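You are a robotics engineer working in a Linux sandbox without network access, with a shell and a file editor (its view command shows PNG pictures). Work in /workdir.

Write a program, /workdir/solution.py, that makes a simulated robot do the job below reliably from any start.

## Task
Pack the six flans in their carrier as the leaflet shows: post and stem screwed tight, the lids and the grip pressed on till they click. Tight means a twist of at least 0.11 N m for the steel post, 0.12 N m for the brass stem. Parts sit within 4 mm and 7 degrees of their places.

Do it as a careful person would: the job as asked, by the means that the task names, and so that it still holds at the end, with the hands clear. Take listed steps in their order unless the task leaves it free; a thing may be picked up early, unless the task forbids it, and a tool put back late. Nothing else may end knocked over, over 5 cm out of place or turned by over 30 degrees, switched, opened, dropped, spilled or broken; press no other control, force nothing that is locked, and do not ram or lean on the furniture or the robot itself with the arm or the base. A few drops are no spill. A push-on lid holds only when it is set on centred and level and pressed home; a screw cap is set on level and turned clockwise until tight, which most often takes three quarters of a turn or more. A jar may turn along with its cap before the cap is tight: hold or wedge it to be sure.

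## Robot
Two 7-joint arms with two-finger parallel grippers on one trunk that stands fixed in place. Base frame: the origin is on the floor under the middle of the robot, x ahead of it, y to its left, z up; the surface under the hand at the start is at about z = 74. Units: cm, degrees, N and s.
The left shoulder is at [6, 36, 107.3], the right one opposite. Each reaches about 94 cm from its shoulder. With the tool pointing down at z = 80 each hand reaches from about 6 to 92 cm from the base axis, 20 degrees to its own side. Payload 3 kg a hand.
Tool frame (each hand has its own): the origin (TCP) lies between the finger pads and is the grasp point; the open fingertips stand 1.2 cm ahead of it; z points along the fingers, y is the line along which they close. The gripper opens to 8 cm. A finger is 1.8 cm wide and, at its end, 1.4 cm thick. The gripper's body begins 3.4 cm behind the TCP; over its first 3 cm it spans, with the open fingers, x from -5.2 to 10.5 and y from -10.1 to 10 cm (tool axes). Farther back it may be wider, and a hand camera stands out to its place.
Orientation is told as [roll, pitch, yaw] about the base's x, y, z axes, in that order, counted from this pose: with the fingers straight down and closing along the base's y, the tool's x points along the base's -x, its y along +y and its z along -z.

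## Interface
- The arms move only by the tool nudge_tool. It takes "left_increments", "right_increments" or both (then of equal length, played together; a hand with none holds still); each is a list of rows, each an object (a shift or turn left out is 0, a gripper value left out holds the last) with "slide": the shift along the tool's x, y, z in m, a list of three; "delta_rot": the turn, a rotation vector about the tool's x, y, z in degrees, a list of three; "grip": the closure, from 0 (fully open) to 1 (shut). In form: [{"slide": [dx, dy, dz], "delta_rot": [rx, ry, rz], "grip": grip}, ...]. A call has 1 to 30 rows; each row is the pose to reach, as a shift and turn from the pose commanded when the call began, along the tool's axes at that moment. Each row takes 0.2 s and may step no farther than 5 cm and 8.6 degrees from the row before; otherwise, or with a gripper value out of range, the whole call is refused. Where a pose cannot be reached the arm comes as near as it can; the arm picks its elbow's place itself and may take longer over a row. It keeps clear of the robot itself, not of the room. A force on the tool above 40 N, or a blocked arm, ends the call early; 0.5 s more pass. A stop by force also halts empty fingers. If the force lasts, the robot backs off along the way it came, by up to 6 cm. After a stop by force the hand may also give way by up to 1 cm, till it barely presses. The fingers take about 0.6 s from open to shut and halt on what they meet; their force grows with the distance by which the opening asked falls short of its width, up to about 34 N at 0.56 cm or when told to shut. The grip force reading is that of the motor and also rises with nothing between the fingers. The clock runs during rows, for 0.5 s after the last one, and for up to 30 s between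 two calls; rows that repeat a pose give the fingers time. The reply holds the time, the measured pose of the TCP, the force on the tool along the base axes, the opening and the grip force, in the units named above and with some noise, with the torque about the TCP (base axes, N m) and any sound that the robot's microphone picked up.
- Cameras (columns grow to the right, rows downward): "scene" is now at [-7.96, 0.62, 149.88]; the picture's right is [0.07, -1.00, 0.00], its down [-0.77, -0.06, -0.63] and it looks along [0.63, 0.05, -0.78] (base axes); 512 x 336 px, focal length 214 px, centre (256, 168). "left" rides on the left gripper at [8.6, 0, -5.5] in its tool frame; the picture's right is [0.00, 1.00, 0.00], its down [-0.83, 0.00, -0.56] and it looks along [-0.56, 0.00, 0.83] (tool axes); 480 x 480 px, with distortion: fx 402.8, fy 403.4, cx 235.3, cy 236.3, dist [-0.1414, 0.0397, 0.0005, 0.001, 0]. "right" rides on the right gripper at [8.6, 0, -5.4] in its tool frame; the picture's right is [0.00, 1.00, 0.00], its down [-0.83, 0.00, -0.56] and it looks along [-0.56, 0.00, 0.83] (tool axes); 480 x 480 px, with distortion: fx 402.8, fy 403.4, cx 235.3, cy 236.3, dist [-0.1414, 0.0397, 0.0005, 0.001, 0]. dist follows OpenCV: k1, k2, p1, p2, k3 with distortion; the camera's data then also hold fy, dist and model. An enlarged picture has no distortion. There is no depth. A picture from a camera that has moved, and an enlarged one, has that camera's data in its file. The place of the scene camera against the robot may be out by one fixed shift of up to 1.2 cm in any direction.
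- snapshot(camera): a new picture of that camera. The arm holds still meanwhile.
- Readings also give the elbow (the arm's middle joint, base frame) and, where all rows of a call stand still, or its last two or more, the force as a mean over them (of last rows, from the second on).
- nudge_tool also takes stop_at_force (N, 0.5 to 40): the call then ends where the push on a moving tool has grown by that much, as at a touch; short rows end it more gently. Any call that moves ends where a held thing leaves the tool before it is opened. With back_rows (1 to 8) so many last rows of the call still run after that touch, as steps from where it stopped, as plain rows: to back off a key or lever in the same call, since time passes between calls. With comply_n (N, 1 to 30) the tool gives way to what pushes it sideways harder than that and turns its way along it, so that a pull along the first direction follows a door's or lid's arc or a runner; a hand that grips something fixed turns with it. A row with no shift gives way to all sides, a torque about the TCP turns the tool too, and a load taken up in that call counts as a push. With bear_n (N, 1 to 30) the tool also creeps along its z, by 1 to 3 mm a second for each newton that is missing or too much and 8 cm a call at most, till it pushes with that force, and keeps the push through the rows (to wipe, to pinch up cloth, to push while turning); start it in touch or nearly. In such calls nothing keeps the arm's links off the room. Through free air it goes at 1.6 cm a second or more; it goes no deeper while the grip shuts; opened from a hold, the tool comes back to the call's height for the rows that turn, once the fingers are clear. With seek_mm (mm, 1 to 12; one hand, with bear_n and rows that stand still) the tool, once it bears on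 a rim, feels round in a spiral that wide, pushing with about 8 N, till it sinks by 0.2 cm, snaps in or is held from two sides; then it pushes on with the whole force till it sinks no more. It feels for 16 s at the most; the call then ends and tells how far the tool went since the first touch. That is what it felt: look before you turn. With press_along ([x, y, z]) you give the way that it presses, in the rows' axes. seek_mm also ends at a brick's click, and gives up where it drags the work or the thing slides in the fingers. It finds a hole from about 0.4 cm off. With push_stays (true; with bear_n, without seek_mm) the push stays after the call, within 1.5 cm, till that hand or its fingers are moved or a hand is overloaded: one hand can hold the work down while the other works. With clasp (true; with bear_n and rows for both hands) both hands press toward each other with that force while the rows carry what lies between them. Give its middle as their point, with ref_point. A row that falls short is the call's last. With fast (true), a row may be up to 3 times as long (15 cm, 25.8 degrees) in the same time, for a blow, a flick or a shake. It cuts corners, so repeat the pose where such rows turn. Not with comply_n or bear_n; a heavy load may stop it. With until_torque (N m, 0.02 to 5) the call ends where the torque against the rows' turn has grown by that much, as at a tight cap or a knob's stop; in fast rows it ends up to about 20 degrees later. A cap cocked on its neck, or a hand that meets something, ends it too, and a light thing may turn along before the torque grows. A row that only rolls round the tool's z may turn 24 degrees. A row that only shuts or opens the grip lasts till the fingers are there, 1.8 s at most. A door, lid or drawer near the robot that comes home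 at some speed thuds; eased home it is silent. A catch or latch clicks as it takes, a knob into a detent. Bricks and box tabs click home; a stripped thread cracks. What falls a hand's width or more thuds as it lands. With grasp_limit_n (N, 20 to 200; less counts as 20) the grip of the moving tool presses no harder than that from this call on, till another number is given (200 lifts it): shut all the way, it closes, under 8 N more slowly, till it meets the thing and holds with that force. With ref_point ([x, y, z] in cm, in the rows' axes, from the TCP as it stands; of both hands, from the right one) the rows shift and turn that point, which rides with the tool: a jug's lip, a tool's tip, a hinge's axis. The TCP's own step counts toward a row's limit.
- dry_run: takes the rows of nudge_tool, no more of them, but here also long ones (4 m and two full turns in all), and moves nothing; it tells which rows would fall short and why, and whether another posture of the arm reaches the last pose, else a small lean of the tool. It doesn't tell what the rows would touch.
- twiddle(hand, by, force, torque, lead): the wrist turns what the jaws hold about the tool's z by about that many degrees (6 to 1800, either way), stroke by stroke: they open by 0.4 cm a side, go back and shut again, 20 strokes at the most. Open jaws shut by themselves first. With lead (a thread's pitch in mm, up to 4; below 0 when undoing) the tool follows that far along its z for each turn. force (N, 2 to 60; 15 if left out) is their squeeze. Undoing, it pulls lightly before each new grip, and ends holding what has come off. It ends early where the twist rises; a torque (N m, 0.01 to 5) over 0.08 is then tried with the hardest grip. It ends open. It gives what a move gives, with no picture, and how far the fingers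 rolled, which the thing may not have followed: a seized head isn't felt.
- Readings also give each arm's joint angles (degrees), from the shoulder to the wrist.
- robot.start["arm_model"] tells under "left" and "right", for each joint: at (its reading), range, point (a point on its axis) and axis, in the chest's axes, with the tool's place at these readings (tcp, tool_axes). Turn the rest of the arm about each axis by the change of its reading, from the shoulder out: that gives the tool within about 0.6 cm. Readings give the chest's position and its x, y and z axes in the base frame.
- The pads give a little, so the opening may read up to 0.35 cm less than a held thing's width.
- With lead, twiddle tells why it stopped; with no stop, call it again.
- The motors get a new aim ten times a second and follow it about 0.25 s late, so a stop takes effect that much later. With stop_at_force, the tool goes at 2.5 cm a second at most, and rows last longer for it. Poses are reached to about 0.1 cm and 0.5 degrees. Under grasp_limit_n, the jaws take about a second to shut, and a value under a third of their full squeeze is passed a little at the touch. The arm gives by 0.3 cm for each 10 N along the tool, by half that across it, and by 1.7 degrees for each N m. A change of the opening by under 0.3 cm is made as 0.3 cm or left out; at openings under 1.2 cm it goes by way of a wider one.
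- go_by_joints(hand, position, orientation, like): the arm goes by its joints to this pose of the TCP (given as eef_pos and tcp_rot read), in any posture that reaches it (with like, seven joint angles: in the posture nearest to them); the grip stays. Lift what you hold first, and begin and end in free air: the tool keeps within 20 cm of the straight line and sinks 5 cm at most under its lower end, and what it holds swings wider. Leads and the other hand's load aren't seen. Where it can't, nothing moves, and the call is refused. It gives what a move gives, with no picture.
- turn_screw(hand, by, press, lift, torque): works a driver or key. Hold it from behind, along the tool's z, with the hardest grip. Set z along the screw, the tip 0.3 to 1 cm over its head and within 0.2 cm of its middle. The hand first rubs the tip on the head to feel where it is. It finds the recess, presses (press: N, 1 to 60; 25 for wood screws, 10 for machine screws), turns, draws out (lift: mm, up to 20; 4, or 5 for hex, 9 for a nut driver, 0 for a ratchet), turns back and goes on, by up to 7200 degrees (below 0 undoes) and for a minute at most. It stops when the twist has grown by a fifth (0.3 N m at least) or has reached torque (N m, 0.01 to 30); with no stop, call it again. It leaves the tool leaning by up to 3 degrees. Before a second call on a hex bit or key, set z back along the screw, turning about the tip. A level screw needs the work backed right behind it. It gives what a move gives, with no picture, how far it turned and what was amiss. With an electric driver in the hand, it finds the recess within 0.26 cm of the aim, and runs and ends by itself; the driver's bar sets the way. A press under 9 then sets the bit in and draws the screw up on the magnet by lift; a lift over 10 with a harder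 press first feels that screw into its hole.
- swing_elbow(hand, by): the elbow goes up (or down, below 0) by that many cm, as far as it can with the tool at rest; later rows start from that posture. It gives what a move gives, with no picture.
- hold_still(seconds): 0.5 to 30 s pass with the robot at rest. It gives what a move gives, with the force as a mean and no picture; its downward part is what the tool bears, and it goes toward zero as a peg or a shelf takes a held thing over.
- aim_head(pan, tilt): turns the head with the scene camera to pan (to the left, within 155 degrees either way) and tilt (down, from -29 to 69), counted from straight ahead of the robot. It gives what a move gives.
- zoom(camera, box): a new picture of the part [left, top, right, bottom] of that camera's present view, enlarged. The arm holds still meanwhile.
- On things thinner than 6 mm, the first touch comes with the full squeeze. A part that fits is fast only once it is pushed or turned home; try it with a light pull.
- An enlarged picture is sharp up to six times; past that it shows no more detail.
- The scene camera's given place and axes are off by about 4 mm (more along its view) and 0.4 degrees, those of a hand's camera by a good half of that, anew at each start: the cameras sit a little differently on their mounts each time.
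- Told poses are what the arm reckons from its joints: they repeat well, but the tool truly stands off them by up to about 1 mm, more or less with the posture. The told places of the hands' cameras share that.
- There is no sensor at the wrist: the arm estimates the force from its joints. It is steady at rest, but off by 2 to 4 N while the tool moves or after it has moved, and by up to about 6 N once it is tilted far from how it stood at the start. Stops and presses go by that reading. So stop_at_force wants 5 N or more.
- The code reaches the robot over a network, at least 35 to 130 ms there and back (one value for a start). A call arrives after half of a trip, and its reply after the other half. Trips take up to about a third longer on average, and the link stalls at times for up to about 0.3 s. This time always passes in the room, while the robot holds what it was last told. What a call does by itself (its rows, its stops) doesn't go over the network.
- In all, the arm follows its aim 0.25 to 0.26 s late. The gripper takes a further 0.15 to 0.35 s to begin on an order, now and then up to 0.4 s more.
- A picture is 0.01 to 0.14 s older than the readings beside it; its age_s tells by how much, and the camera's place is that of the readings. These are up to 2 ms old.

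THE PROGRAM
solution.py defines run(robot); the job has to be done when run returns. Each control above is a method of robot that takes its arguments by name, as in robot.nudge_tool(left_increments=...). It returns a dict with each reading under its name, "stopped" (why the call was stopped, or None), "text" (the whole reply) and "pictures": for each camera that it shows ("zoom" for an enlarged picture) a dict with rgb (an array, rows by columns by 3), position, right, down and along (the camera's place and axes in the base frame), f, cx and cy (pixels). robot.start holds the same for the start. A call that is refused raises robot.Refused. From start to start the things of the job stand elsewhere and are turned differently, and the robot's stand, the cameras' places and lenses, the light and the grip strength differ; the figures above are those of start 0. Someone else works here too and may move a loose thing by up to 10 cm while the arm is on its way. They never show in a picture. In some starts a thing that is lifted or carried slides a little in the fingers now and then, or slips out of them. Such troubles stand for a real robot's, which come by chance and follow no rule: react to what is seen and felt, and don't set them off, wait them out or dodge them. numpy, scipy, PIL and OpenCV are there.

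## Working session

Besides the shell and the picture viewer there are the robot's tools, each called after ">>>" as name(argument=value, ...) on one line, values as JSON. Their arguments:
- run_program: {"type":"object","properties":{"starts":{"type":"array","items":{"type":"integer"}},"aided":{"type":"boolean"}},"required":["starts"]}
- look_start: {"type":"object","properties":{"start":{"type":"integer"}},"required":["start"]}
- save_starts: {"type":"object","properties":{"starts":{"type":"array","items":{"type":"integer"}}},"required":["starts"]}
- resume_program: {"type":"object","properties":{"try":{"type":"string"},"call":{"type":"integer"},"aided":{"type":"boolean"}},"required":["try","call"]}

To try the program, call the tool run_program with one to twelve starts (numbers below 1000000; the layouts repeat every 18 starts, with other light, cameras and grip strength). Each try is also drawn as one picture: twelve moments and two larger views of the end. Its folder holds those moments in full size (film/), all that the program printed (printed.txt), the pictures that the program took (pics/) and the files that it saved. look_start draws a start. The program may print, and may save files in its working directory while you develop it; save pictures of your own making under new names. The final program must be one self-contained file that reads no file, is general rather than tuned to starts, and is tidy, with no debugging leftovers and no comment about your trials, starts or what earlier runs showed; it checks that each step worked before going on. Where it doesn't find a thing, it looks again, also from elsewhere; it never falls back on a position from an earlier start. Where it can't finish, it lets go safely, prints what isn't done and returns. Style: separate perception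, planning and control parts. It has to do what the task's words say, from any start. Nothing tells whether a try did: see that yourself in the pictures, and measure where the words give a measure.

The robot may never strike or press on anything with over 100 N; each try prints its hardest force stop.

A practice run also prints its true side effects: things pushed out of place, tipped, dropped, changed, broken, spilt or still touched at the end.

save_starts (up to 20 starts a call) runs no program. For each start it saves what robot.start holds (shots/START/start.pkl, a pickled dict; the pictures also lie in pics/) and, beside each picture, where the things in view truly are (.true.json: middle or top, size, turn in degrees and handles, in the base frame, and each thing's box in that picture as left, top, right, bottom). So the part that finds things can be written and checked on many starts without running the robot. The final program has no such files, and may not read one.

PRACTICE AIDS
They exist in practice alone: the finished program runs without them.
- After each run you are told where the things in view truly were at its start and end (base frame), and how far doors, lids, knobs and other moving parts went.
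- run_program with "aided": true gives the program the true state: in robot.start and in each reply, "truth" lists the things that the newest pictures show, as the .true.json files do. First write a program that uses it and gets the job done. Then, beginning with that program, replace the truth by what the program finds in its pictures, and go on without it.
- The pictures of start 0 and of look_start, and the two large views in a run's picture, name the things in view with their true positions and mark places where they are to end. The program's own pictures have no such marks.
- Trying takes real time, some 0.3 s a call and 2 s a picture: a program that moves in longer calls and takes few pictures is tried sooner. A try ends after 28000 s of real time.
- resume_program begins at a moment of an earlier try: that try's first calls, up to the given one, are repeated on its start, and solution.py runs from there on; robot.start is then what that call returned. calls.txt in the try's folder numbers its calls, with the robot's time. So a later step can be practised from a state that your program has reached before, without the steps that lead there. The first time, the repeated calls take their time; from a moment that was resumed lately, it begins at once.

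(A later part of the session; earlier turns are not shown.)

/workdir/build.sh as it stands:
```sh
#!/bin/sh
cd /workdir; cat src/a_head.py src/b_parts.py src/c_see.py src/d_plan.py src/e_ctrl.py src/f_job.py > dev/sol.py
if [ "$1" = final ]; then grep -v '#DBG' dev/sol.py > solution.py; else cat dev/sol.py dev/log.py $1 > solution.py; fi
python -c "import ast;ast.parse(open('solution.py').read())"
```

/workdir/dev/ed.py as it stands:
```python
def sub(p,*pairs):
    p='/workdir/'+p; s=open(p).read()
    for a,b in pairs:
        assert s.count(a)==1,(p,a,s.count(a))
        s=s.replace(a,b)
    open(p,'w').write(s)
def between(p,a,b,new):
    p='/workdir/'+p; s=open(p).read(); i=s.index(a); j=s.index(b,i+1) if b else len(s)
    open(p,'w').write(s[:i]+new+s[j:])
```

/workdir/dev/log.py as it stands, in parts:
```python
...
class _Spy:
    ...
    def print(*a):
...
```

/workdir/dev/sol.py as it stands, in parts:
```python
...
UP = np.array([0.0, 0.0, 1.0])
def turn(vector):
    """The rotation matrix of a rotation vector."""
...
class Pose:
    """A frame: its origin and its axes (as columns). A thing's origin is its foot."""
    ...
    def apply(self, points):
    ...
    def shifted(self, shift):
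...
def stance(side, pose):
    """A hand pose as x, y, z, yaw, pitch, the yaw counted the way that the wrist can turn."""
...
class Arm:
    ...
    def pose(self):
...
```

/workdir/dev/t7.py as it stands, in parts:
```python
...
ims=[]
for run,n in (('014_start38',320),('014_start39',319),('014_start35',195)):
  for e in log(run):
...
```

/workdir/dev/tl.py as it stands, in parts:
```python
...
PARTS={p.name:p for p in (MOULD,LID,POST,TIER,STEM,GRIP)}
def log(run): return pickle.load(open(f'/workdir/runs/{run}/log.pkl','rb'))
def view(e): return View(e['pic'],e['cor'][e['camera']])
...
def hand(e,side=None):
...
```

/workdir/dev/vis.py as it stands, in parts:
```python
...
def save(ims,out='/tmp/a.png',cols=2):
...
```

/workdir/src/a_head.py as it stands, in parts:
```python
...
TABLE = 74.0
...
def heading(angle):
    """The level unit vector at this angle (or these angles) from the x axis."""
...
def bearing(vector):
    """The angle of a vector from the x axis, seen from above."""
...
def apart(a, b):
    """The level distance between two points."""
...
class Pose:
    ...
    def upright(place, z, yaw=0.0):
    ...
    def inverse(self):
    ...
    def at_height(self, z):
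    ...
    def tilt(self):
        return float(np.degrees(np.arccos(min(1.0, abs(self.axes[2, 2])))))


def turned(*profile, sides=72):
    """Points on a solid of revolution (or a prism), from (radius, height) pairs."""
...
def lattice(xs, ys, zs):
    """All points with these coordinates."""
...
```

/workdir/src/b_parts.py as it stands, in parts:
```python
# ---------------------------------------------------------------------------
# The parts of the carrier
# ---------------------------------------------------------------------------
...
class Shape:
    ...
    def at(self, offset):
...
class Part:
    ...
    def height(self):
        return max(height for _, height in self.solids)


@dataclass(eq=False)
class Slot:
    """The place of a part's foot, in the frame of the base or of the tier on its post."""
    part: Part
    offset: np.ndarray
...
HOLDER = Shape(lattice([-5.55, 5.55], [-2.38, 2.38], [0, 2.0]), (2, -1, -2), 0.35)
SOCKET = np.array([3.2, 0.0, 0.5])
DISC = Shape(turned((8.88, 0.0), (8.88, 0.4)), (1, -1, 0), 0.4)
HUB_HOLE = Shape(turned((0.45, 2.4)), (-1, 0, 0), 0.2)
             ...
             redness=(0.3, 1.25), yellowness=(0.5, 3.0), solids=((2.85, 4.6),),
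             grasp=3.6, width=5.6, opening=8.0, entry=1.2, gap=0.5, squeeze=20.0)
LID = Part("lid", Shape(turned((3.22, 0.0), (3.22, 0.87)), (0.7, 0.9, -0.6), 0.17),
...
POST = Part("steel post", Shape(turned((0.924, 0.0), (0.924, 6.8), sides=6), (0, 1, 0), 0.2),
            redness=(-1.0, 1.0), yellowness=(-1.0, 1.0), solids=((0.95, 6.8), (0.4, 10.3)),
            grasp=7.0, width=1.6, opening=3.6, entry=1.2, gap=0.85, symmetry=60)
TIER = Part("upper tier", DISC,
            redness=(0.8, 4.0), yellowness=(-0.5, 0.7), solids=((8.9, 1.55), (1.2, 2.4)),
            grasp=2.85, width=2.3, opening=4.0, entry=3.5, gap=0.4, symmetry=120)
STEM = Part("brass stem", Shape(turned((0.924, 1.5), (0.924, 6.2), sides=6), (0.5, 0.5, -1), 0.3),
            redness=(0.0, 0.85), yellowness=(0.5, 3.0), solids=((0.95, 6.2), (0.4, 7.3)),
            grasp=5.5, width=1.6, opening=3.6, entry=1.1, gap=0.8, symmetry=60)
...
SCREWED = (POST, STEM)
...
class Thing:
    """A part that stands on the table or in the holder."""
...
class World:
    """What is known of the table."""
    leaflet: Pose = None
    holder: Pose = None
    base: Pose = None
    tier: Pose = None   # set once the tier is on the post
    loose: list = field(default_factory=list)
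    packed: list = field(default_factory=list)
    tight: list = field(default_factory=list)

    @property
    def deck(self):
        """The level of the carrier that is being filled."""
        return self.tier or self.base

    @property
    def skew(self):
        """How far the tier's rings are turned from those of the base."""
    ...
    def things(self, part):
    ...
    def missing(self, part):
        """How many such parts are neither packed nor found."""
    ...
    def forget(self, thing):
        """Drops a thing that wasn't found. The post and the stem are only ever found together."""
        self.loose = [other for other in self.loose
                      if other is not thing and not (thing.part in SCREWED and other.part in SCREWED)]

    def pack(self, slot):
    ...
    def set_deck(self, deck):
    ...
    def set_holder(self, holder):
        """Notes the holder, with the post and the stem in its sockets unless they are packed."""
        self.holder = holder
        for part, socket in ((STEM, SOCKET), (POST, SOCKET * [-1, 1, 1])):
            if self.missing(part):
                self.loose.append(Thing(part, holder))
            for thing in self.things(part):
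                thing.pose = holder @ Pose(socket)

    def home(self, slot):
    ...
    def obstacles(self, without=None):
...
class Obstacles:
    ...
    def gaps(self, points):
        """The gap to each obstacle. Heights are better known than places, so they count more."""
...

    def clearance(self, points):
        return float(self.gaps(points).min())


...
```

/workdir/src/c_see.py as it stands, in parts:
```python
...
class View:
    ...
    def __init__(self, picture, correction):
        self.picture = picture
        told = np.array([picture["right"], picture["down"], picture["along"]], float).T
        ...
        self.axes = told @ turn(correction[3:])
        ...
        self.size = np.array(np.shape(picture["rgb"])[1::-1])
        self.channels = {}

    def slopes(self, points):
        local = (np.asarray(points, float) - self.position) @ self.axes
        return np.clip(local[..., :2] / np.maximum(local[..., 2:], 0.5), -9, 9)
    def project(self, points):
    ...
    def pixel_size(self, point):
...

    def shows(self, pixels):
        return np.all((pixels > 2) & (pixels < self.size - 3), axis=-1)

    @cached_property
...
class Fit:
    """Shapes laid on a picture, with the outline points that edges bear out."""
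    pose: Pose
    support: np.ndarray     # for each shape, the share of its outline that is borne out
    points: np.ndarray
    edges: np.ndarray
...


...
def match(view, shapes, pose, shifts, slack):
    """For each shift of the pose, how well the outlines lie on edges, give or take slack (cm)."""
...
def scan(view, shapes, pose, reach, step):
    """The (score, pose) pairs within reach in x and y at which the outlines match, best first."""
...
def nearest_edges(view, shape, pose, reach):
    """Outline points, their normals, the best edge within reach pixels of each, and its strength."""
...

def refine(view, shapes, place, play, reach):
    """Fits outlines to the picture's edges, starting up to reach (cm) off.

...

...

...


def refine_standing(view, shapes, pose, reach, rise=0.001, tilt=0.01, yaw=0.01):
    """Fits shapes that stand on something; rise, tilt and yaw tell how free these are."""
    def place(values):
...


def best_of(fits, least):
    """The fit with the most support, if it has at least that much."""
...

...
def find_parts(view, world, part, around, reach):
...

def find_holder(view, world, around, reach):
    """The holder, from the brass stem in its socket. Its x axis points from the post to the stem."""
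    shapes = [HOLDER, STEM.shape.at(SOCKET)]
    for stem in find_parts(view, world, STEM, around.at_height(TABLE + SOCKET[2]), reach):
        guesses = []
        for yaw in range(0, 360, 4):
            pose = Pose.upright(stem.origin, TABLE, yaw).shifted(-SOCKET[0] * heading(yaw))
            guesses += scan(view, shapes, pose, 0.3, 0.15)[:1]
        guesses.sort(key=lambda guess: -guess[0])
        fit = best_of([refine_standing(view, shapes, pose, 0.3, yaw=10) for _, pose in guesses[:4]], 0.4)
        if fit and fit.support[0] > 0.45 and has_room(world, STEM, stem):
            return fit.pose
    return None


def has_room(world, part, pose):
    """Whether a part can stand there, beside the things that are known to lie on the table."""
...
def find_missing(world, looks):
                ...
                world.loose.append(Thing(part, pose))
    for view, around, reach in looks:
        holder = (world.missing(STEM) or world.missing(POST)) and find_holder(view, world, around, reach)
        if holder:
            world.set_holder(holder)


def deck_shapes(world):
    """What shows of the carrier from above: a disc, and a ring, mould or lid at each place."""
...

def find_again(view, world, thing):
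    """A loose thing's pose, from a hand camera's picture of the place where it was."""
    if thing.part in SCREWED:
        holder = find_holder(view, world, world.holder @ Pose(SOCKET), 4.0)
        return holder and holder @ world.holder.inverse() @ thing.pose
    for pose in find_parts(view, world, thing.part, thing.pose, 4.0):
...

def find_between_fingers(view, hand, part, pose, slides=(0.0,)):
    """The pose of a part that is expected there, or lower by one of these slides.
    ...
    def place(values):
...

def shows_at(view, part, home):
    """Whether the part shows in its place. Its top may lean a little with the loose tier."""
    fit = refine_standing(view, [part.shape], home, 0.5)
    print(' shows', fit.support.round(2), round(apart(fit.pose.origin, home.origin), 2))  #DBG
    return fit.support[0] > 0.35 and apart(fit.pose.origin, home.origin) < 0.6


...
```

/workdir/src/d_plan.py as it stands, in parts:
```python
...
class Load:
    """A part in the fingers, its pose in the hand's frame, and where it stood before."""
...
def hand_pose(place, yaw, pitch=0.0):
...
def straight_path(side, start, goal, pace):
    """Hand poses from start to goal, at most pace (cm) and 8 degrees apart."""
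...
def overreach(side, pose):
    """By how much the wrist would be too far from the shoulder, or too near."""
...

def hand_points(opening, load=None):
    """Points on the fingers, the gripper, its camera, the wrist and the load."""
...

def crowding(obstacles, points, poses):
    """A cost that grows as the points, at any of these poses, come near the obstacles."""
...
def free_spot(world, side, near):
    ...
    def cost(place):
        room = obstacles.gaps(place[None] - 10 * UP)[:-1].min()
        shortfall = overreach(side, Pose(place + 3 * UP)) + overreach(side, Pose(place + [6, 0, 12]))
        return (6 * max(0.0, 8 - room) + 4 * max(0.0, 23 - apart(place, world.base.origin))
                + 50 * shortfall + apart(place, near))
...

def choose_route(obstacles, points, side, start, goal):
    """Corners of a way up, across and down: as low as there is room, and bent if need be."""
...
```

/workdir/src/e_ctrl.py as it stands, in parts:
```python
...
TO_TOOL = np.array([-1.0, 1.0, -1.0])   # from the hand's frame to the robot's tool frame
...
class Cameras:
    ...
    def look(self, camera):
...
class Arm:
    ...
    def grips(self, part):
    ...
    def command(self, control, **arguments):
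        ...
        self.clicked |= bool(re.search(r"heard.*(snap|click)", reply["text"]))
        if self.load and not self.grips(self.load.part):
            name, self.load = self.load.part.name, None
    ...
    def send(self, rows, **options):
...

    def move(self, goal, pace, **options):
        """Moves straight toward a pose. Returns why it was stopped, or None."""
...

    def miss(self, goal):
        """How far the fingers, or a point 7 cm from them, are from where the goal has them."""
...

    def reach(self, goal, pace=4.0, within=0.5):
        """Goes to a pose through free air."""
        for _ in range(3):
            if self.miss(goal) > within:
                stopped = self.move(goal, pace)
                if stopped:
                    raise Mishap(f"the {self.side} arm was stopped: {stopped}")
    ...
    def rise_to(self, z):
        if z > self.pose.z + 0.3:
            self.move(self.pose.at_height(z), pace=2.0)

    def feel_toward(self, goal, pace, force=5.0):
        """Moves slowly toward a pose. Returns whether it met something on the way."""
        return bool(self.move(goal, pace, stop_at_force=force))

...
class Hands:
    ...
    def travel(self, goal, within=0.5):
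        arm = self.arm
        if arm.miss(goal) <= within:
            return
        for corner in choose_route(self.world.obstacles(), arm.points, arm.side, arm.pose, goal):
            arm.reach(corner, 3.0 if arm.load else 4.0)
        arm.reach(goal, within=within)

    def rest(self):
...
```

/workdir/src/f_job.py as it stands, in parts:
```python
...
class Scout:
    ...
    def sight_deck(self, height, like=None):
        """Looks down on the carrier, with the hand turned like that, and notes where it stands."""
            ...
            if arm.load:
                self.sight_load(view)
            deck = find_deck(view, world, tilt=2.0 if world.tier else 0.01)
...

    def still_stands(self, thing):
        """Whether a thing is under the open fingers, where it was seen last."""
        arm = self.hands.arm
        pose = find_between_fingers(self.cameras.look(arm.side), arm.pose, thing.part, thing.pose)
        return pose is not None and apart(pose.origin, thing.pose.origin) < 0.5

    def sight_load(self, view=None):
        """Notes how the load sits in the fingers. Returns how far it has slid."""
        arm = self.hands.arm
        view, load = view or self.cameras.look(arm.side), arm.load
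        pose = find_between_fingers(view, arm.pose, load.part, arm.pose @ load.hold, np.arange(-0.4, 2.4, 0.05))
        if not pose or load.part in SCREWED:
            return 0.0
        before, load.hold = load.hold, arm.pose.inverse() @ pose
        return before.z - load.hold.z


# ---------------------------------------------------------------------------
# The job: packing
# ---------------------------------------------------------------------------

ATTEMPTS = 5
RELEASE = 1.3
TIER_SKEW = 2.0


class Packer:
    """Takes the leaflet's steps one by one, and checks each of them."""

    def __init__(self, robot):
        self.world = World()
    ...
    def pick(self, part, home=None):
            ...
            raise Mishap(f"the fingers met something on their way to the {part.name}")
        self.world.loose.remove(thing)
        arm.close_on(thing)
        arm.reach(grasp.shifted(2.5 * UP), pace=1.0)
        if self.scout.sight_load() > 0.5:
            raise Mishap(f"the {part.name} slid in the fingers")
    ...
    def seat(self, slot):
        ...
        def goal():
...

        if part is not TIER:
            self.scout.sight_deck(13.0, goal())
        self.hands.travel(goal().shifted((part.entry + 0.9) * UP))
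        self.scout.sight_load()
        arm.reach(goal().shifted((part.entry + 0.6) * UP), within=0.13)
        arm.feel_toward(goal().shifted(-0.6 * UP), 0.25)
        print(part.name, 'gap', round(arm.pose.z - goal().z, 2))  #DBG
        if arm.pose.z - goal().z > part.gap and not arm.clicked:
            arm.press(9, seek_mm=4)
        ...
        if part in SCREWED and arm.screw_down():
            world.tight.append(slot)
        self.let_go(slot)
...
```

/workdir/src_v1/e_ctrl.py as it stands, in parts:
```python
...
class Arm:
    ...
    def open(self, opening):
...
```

```bash
cd /workdir && cp -r src src_v2 && python - <<'EOF'
exec(open('dev/ed.py').read())
between('src/c_see.py','def find_between_fingers','def shows_at','''def find_slide(view, part, pose):
    """How far below this pose a part in the fingers shows."""
    shapes = [DISC, HUB_HOLE] if part is TIER else [part.shape]
    slides = np.arange(-0.4, 2.4, 0.05)
    slide = slides[np.argmax(match(view, shapes, pose, -np.outer(slides, UP), 0.15) * (1 - 0.05 * np.abs(slides)))]
    fit = refine([view], shapes, pose.shifted(-slide * UP), 0.35, shift=0.01, rise=0.3)
    return pose.z - fit.pose.z if fit.support.sum() > 0.35 else 0.0


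''')
between('src/c_see.py','def refine(view','def best_of','''def refine(views, shapes, pose, reach, shift=2.0, rise=0.001, tilt=0.01, yaw=0.01):
    """Fits outlines to the pictures' edges, starting up to reach (cm) off.

    Shift, rise, tilt and yaw tell how far the pose may be expected to change.
    Blur may swell each outline a little.
    """
    pairs = [(view, shape) for view in views for shape in shapes]
    play = np.r_[shift, shift, rise, tilt, tilt, yaw, np.full(len(pairs), 0.5)]
    values = np.zeros(len(play))

    def placed(trial):
        return Pose(pose.origin + trial[:3], turn(trial[3:6]) @ pose.axes)

    pixel = np.mean([view.pixel_size(pose.origin) for view in views])
    for span in np.geomspace(max(3.0, reach / pixel), 3.0, 5):
        found = [nearest_edges(view, shape, placed(values), span) for view, shape in pairs]
        points, normals, edges, strength = (np.array(item) for item in zip(*found))

        def misses(trial):
            pixels = [view.project(rim) for (view, _), rim in zip(pairs, placed(trial).apply(points))]
            return (np.sum((edges - pixels) * normals, axis=-1) - trial[6:, None]).ravel()

        slope = (misses(values) - [misses(values + 0.01 * unit) for unit in np.eye(len(play))]) / 0.01
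        for _ in range(4):
            miss = misses(values)
            weighted = slope * np.tanh(strength.ravel()) ** 2 / (1 + (2.5 * miss / span) ** 2) ** 2
            values = values + np.linalg.solve(weighted @ slope.T + np.diag(4 / play ** 2),
                                              weighted @ miss - 4 * values / play ** 2)
    good = (np.abs(misses(values)).reshape(strength.shape) < max(1.5, 0.08 / pixel)) & (strength > 0.5)
    return Fit(placed(values), good.mean(axis=1), points[good], edges[good], normals[good])


''')
import re
p='/workdir/src/c_see.py'; s=open(p).read(); s=s.replace('refine_standing(view,','refine([view],'); open(p,'w').write(s)
EOF
./build.sh; cat > dev/t8.py <<'EOF'
exec(open('dev/tl.py').read())
MID={'flan mould':2.3,'lid':1.15,'steel post':5.15,'upper tier':1.2,'brass stem':3.65,'wooden grip':1.6}
res={}; rng=np.random.default_rng(0)
for run in sorted(sum((glob.glob('runs/'+a) for a in sys.argv[1:]),[])):
  for e in log(run[5:]):
    if e['load'] and e['camera']!='scene':
        v=view(e); p=PARTS[e['load'][0]]; H=hand(e)
        if 'pick' in e['stack']: hold=Pose(*e['load'][1:])
        T=[t for t in e['truth'] if t['name'].split()[-1]==p.name.split()[-1]]
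        t=min(T,key=lambda t:np.linalg.norm(H.origin-t['centre']),default=None)
        if not t or np.linalg.norm(H.origin-t['centre'])>4: continue
        true=np.array(t['centre'])
        res.setdefault((p.name,'prior'),[]).append((H@hold).apply([0,0,MID[p.name]])-true)
        for sl in (0,rng.uniform(0.3,1.5)):
            q=(H@hold).shifted(sl*UP)
            f=find_slide(v,p,q)
            err=q.shifted(-f*UP).apply([0,0,MID[p.name]])-true
            if abs(err[2])>0.25 and p not in SCREWED: print(run,e['n'],p.name,sl,f,err,stance(e['side'],H)[4])
            res.setdefault((p.name,sl>0),[]).append(err if f else np.full(3,np.nan))
for k,r in res.items():
    r=np.array(r); print(k,len(r),'none',np.isnan(r[:,0]).sum(),np.nanmean(r,0),np.nanstd(r,0),np.nanmax(np.abs(r),0))
EOF
python dev/t8.py '014*'
```

```text
runs/014_start21 297 flan mould 0 0.2991399108080941 [ 0.01  0.06 -0.27] -21.900000000000006
runs/014_start21 297 flan mould 1.4770024065314762 1.7762328338293827 [ 0.01  0.06 -0.27] -21.900000000000006
runs/014_start36 271 wooden grip 0 0.2247386519236727 [-0.28 -0.   -0.25] -3.999999999999999
runs/014_start36 271 wooden grip 1.3761614787165117 1.6005797056772053 [-0.28 -0.   -0.25] -3.999999999999999
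('flan mould', 'prior') 204 none 0 [0.02 0.02 0.  ] [0.06 0.08 0.05] [0.27 0.35 0.18]
('flan mould', False) 204 none 0 [0.02 0.02 0.04] [0.06 0.08 0.05] [0.27 0.35 0.27]
('flan mould', True) 204 none 0 [0.02 0.02 0.04] [0.06 0.08 0.05] [0.27 0.35 0.27]
('lid', 'prior') 165 none 0 [ 0.03 -0.03  0.01] [0.05 0.08 0.06] [0.16 0.37 0.45]
('lid', False) 165 none 0 [ 0.03 -0.03  0.03] [0.05 0.08 0.06] [0.16 0.37 0.22]
('lid', True) 165 none 0 [ 0.03 -0.03  0.03] [0.05 0.08 0.06] [0.16 0.37 0.22]
('steel post', 'prior') 36 none 0 [ 0.03  0.02 -0.01] [0.05 0.08 0.05] [0.11 0.23 0.15]
('steel post', False) 36 none 25 [ 0.05  0.01 -0.12] [0.05 0.09 0.5 ] [0.11 0.15 1.15]
('steel post', True) 36 none 24 [ 0.05  0.02 -0.11] [0.04 0.07 0.49] [0.11 0.15 1.15]
('upper tier', 'prior') 23 none 0 [ 0.01 -0.03  0.02] [0.05 0.04 0.09] [0.08 0.12 0.38]
('upper tier', False) 23 none 0 [ 0.01 -0.03  0.06] [0.05 0.04 0.05] [0.08 0.12 0.15]
('upper tier', True) 23 none 0 [ 0.01 -0.03  0.06] [0.05 0.04 0.05] [0.08 0.12 0.15]
('brass stem', 'prior') 27 none 0 [0.04 0.03 0.01] [0.05 0.06 0.03] [0.13 0.23 0.06]
('brass stem', False) 27 none 5 [ 0.05  0.03 -0.92] [0.04 0.07 0.67] [0.13 0.23 1.76]
('brass stem', True) 27 none 3 [ 0.05  0.04 -0.54] [0.04 0.07 0.77] [0.13 0.23 1.76]
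('wooden grip', 'prior') 32 none 0 [-0.05  0.08 -0.01] [0.09 0.1  0.05] [0.28 0.23 0.12]
('wooden grip', False) 32 none 0 [-0.05  0.08  0.  ] [0.09 0.1  0.09] [0.28 0.23 0.25]
('wooden grip', True) 32 none 0 [-0.05  0.08  0.  ] [0.09 0.1  0.09] [0.28 0.23 0.25]
```

```bash
cd /workdir && python - <<'EOF'
exec(open('dev/ed.py').read())
# ---- geometry
sub('src/a_head.py',
('''        return float(np.degrees(np.arccos(min(1.0, abs(self.axes[2, 2])))))''',
 '''        return float(np.degrees(np.arccos(np.clip(self.axes[2, 2], -1, 1))))'''))
# ---- perception
sub('src/c_see.py',
('''        self.channels = {}

''','''        self.channels = {}
        self.clear = np.pad(np.ones(self.size[::-1] - 6, np.uint8), 3)

'''),
('''    def shows(self, pixels):
        return np.all((pixels > 2) & (pixels < self.size - 3), axis=-1)
''','''    def ignore(self, points):
        """Leaves out of account what lies on and within the outline of these points."""
        hull = cv2.convexHull(np.clip(self.project(points), -5000, 5000).astype(np.int32))
        cv2.fillConvexPoly(self.clear, hull, 0)
        cv2.polylines(self.clear, [hull], True, 0, thickness=10)

    def shows(self, pixels):
        column, row = np.moveaxis(np.clip(pixels + 0.5, 0, self.size - 1).astype(int), -1, 0)
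        return self.clear[row, column]
'''),
('''    support: np.ndarray     # for each shape, the share of its outline that is borne out
''','''    in_view: np.ndarray     # for each picture and shape, the share of the outline that is in view
    support: np.ndarray     # and the share that is borne out
'''),
('''    return Fit(placed(values), good.mean(axis=1), points[good], edges[good], normals[good])
''','''    in_view = np.mean([view.shows(rim) for (view, _), rim in zip(pairs, edges)], axis=1)
    return Fit(placed(values), in_view, good.mean(axis=1), points[good], edges[good], normals[good])
'''),
('''def find_holder(view, world, around, reach):
    """The holder, from the brass stem in its socket. Its x axis points from the post to the stem."""
    shapes = [HOLDER, STEM.shape.at(SOCKET)]
    for stem in find_parts(view, world, STEM, around.at_height(TABLE + SOCKET[2]), reach):
        guesses = []
        for yaw in range(0, 360, 4):
            pose = Pose.upright(stem.origin, TABLE, yaw).shifted(-SOCKET[0] * heading(yaw))
            guesses += scan(view, shapes, pose, 0.3, 0.15)[:1]
        guesses.sort(key=lambda guess: -guess[0])
        fit = best_of([refine([view], shapes, pose, 0.3, yaw=10) for _, pose in guesses[:4]], 0.4)
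        if fit and fit.support[0] > 0.45 and has_room(world, STEM, stem):
            return fit.pose
    return None
''','''def find_holder(world, looks):
    """The holder, from the brass stem in its socket. Its x axis points from the post to the stem."""
    shapes, fits = [HOLDER, STEM.shape.at(SOCKET)], []
    for view, around, reach in looks:
        stems = find_parts(view, world, STEM, around.at_height(TABLE + SOCKET[2]), reach)
        for stem in [stem for stem in stems if has_room(world, STEM, stem)][:4]:
            guesses = []
            for yaw in range(0, 360, 4):
                pose = Pose.upright(stem.origin, TABLE, yaw).shifted(-SOCKET[0] * heading(yaw))
                guesses += scan(view, shapes, pose, 0.3, 0.15)[:1]
            guesses.sort(key=lambda guess: -guess[0])
            fits += [refine([view], shapes, pose, 0.3, yaw=10) for _, pose in guesses[:4]]
    fit = best_of([fit for fit in fits if fit.support[0] > 0.45], 0.4)
    return fit and fit.pose
'''),
('''    for view, around, reach in looks:
        holder = (world.missing(STEM) or world.missing(POST)) and find_holder(view, world, around, reach)
        if holder:
            world.set_holder(holder)
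''','''    holder = any(world.missing(part) for part in world.racked) and find_holder(world, looks)
    if holder:
        world.set_holder(holder)
'''),
('''    if thing.part in SCREWED:
        holder = find_holder(view, world, world.holder @ Pose(SOCKET), 4.0)
''','''    if thing.part in world.racked:
        holder = find_holder(world, [(view, world.holder @ Pose(SOCKET), 4.0)])
'''),
('''def find_again(view, world, thing):''','''def confirm_deck(view, world):
    """The pose of the carrier's open level, if a close view of a part of it shows it about where it was."""
    fit = refine([view], deck_shapes(world), world.deck, 0.45, shift=0.15, tilt=0.5 if world.tier else 0.01, yaw=0.5)
    print(' hover', round(fit.support.sum() / fit.in_view.sum(), 2), round(apart(fit.pose.origin, world.deck.origin), 2))  #DBG
    return fit.pose if fit.support.sum() > 0.45 * fit.in_view.sum() else None


def find_again(view, world, thing):'''),
('''def shows_at(view, part, home):
    """Whether the part shows in its place. Its top may lean a little with the loose tier."""
    fit = refine([view], [part.shape], home, 0.5)
    print(' shows', fit.support.round(2), round(apart(fit.pose.origin, home.origin), 2))  #DBG
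    return fit.support[0] > 0.35 and apart(fit.pose.origin, home.origin) < 0.6
''','''def shows_at(view, part, pose):
    """Whether the part shows in that place."""
    fit = refine([view], [DISC, HUB_HOLE] if part is TIER else [part.shape], pose, 0.5, shift=0.5, rise=0.1)
    print(' shows', fit.support.round(2), round(apart(fit.pose.origin, pose.origin), 2))  #DBG
    return fit.support.sum() > 0.35 and apart(fit.pose.origin, pose.origin) < 0.6
'''))
# ---- world
sub('src/b_parts.py',
('''    tight: list = field(default_factory=list)
''','''    fast: list = field(default_factory=list)    # slots whose parts have clicked or come tight
    racked: list = field(default_factory=lambda: list(SCREWED))
'''),
('''        """Drops a thing that wasn't found. The post and the stem are only ever found together."""
        self.loose = [other for other in self.loose
                      if other is not thing and not (thing.part in SCREWED and other.part in SCREWED)]
''','''        """Drops a thing that wasn't found. Those in the holder are only ever found together."""
        self.loose = [other for other in self.loose
                      if other is not thing and not (thing.part in self.racked and other.part in self.racked)]

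    def take(self, thing):
        self.loose.remove(thing)
        self.racked = [part for part in self.racked if part is not thing.part]
'''),
('''        """Notes the holder, with the post and the stem in its sockets unless they are packed."""
        self.holder = holder
        for part, socket in ((STEM, SOCKET), (POST, SOCKET * [-1, 1, 1])):
            if self.missing(part):
                self.loose.append(Thing(part, holder))
            for thing in self.things(part):
                thing.pose = holder @ Pose(socket)
''','''        """Notes the holder, with the parts that still stand in its sockets."""
        self.holder = holder
        for part in self.racked:
            if self.missing(part):
                self.loose.append(Thing(part, holder))
            self.things(part)[0].pose = holder @ Pose(SOCKET if part is STEM else SOCKET * [-1, 1, 1])
'''),
('''entry=1.2, gap=0.5, squeeze''','''entry=1.2, gap=0.4, squeeze'''))
# ---- planning
between('src/d_plan.py','def choose_route',None,'''def path_through(side, corners, pace):
    """Hand poses from the first corner on. The others come twice, so that the arm doesn't cut them."""
    return [pose for a, b in zip(corners, corners[1:]) for pose in (a, *straight_path(side, a, b, pace))][1:]


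def level_routes(side, start, goal, gates):
    """Corners of level ways: straight or bent, and reaching the goal directly or from one of these sides."""
    first, last = stance(side, start), stance(side, goal)
    first[2] = last[2] = max(start.z, goal.z)
    for ending in [[last]] + [[last + np.r_[11 * heading(gate), 0, 0], last] for gate in gates]:
        sideways = np.r_[heading(bearing(ending[0] - first) + 90), 0, 0]
        for bend in (0, -7, 7, -14, 14, -22, 22):
            detour = [(first + ending[0]) / 2 + bend * sideways] if bend else []
            yield [hand_pose(s[:3], s[3], s[4]) for s in (first, *detour, *ending)]


def choose_route(obstacles, points, side, start, goal, load):
    """Corners of a way up, across and down, as low as there is room.

    A load is carried over bare table, where it would do no harm if it fell, rather than over things.
    """
    options = []
    for corners in level_routes(side, start, goal, range(0, 360, 30) if load else ()):
        way = corners[:1] + path_through(side, corners, 2.5)
        effort = 0.3 * len(way)
        if load:
            effort += 2 * sum(obstacles.room(pose.origin) < load.part.radius + 1.5 for pose in way)
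        options.append((effort, corners, way))
    best = (np.inf, None)
    for effort, corners, way in sorted(options, key=lambda option: option[0])[:30]:
        swept = np.vstack([pose.apply(points) for pose in way])
        for rise in range(25):
            cost = effort + 0.25 * rise + 20 * max(overreach(side, pose.shifted(rise * UP)) for pose in way)
            if cost < best[0]:
                cost += 3 * crowding(obstacles, swept, [Pose(rise * UP)])
            if cost < best[0]:
                best = (cost, [corner.shifted(rise * UP) for corner in corners] + [goal])
            if effort + 0.25 * rise >= best[0]:
                break
    return best[1]


''')
sub('src/b_parts.py',
('''    def clearance(self, points):''','''    def room(self, place):
        """How far a place on the table is from the nearest thing."""
        return float(self.gaps(np.array([[place[0], place[1], TABLE]]))[:-1].min())

    def clearance(self, points):'''))
sub('src/d_plan.py',
('''        room = obstacles.gaps(place[None] - 10 * UP)[:-1].min()
''',''),
('''6 * max(0.0, 8 - room) + 4''','''6 * max(0.0, 8 - obstacles.room(place)) + 4'''))
# ---- control
between('src/e_ctrl.py','    def move(self, goal','    def miss(self','''    def move(self, corners, pace, **options):
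        """Moves straight from pose to pose. Returns why it was stopped, or None."""
        way, stopped = path_through(self.side, [self.pose, *corners], pace), None
        while way and not stopped:
            steps, way = [self.pose.inverse() @ pose for pose in way[:30]], way[30:]
            rows = [{"slide": (TO_TOOL * step.origin / 100).tolist(),
                     "delta_rot": (TO_TOOL * Rotation.from_matrix(step.axes).as_rotvec(degrees=True)).tolist()}
                    for step in steps]
            stopped = self.send(rows, **options)["stopped"]
            way[:1] = straight_path(self.side, self.pose, way[0], pace)[-10:] if way else []
        return stopped

''')
sub('src/e_ctrl.py',
('''    def reach(self, goal, pace=4.0, within=0.5):
        """Goes to a pose through free air."""
        for _ in range(3):
            if self.miss(goal) > within:
                stopped = self.move(goal, pace)
''','''    def reach(self, goal, pace=4.0, within=0.5, by_way_of=()):
        """Goes to a pose through free air."""
        for corners in (by_way_of, (), ()):
            if self.miss(goal) > within:
                stopped = self.move([*corners, goal], pace)
'''),
('''self.move(self.pose.at_height(z), pace=2.0)''','''self.move([self.pose.at_height(z)], pace=2.0)'''),
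('''self.move(goal, pace, stop_at_force=force)''','''self.move([goal], pace, stop_at_force=force)'''),
('''        if self.load and not self.grips(self.load.part):''','''        if self.load and ("left the tool" in reply["text"] or not self.grips(self.load.part)):'''),
('''        if arm.miss(goal) <= within:
            return
        for corner in choose_route(self.world.obstacles(), arm.points, arm.side, arm.pose, goal):
            arm.reach(corner, 3.0 if arm.load else 4.0)
        arm.reach(goal, within=within)
''','''        if arm.miss(goal) > within:
            route = choose_route(self.world.obstacles(), arm.points, arm.side, arm.pose, goal, arm.load)
            arm.reach(goal, within=within, by_way_of=route)
'''))
sub('src/d_plan.py',('''for corner in corners] + [goal])''','''for corner in corners])'''),
('''Corners of a way up, across and down, as low as there is room.''','''The upper corners of a way up, across and down, as low as there is room.'''))
# ---- job
between('src/f_job.py','    def still_stands','# ---------------------------------------------------------------------------\n# The job: packing','''    def still_stands(self, thing):
        """Whether a thing is under the open fingers, where it was seen last."""
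        return shows_at(self.cameras.look(self.hands.arm.side), thing.part, thing.pose)

    def sight_load(self, view):
        """Notes how the load sits in the fingers. Returns how far it has slid."""
        arm = self.hands.arm
        pose = arm.pose @ arm.load.hold
        slide = 0.0 if arm.load.part in SCREWED else find_slide(view, arm.load.part, pose)
        if slide > 0.3:
            print('Slide', round(slide, 2))  #DBG
            arm.load.hold = arm.pose.inverse() @ pose.shifted(-slide * UP)
        return slide

    def sight_seat(self):
        """From just over a slot, notes where the load and the carrier are. Returns whether that is settled."""
        world, arm = self.world, self.hands.arm
        view = self.cameras.look(arm.side)
        self.sight_load(view)
        if arm.load.part is TIER:
            return True
        view.ignore((arm.pose @ arm.load.hold).apply(arm.load.part.body))
        view.ignore(arm.pose.apply(finger_points(arm.opening)))
        deck = confirm_deck(view, world)
        if deck:
            world.set_deck(deck)
        return bool(deck)


''')
sub('src/f_job.py',
('''        if self.scout.sight_load() > 0.5:''','''        if self.scout.sight_load(self.scout.cameras.look(arm.side)) > 0.5:'''),
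('''        self.world.loose.remove(thing)
''','''        self.world.take(thing)
'''),
('''        if part is not TIER:
            self.scout.sight_deck(13.0, goal())
        self.hands.travel(goal().shifted((part.entry + 0.9) * UP))
        self.scout.sight_load()
''','''        self.hands.travel(goal().shifted((part.entry + 0.9) * UP))
        if not self.scout.sight_seat():
            print('Resight')  #DBG
            self.scout.sight_deck(13.0, goal())
            self.hands.travel(goal().shifted((part.entry + 0.9) * UP))
'''),
('''        if thing.part in SCREWED:
            world.set_holder''','''        if thing.part in world.racked:
            world.set_holder'''))
p='/workdir/src/f_job.py'; s=open(p).read(); s=s.replace('world.tight','world.fast'); open(p,'w').write(s)
sub('src/b_parts.py',
('''        return max(height for _, height in self.solids)
''','''        return max(height for _, height in self.solids)

    @cached_property
    def body(self):
        """Points on the edges and the underside of the cylinders that enclose it."""
        return turned((self.radius / 3, 0.0), (self.radius / 1.5, 0.0), (self.radius, 0.0), *self.solids, sides=16)
'''))
between('src/d_plan.py','def hand_points','def crowding','''def finger_points(opening, sides=(-1, 1)):
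    return np.vstack([lattice([-0.9, 0, 0.9], np.outer(sides, opening / 2 + np.array(spread)).ravel(), [z])
                      for z, spread in ((-1.2, (0, 1.4)), (0.9, (0, 1.4)), (2.1, (1.2, 2.7)), (3.3, (2.5, 4.2)))])


def hand_points(opening, load=None):
    """Points on the fingers, the gripper, its camera, the wrist and the load."""
    body = lattice([-2.7, 0, 2.7], np.linspace(-10.2, 10.2, 11), [3.4, 8.0])
    box = lattice([5.2], [-3, 0, 3], [4.5, 8.0])
    camera = lattice([-5.0, -8.0, -11.7], [-1.5, 1.5], [4.7, 9.0])
    points = [finger_points(opening), body, box, camera, turned((4.8, 12.0), (5.0, 20.0), sides=12)]
    return np.vstack(points + ([load.hold.apply(load.part.body)] if load else []))


''')
EOF
./build.sh && cat > dev/t9.py <<'EOF'
exec(open('dev/tl.py').read())
ims=[]
for r in ('014_start33','014_start38','014_start21'):
    L=log(r); im=[np.full((480,720,3),255,np.uint8) for _ in range(2)]
    P=lambda q:(int(360-q[1]*6),int(480-(q[0]-20)*6))
    for e in L:
        if e['load'] and 'pick' in e['stack']: a=e
        if e['load'] and e['stack'][-3:]==['seat','sight_load','look']:
            w=world(a); k=len(a['packed']); I=im[k>=8]; ob=w.obstacles()
            if k in (0,8):
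                for x,y,rr,z in ob.cylinders: cv2.circle(I,P((x,y)),int(rr*6),(150,150,150),1)
                cv2.line(I,*[P(q) for q in w.leaflet.apply([[0,-21,0],[0,21,0]])],(0,0,0),2)
            load=Load(PARTS[a['load'][0]],Pose(*a['load'][1:]),None); t=time.time()
            R=choose_route(ob,hand_points(load.part.width,load),a['side'],hand(a),hand(e),load)
            print(k,len(R),round(R[0].z-hand(e).z,1),round(time.time()-t,2),end=' | ')
            c=[int(v) for v in np.random.default_rng(k).integers(0,220,3)]
            cv2.polylines(I,[np.array([P(q.origin) for q in R])],False,c,2); cv2.putText(I,str(k),P(R[0].origin),0,0.5,c,2)
    print(); ims+=im
vis.save(ims,cols=2)
EOF
python dev/t9.py
```

```text
0 2 1.0 0.14 | 1 2 4.0 0.14 | 2 2 1.0 0.13 | 3 2 1.0 0.12 | 4 2 1.0 0.12 | 5 4 1.0 0.19 | 6 2 5.0 0.13 | 7 2 1.0 0.13 | 8 3 3.0 0.14 | 9 4 2.0 0.16 | 10 2 2.0 0.15 | 11 2 1.0 0.15 | 12 3 0.0 0.16 | 13 3 4.0 0.18 | 14 3 4.0 0.14 | 15 2 0.0 0.13 | 
0 2 1.0 0.13 | 1 2 4.0 0.13 | 2 3 2.0 0.13 | 3 3 1.0 0.15 | 4 2 1.0 0.12 | 5 4 1.0 0.15 | 6 2 5.0 0.14 | 7 2 1.0 0.13 | 8 2 3.0 0.18 | 9 2 4.0 0.15 | 10 4 3.0 0.15 | 11 3 1.0 0.16 | 12 3 1.0 0.17 | 13 3 1.0 0.15 | 14 3 4.0 0.14 | 15 2 0.0 0.13 | 
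0 2 1.0 0.11 | 1 2 4.0 0.14 | 2 2 1.0 0.12 | 3 4 1.0 0.15 | 4 2 1.0 0.13 | 5 4 1.0 0.17 | 6 2 5.0 0.14 | 7 2 1.0 0.13 | 8 2 3.0 0.13 | 9 4 2.0 0.19 | 10 3 2.0 0.17 | 11 4 1.0 0.13 | 12 2 1.0 0.15 | 13 4 1.0 0.19 | 14 3 3.0 0.15 | 15 3 1.0 0.13 | 
```

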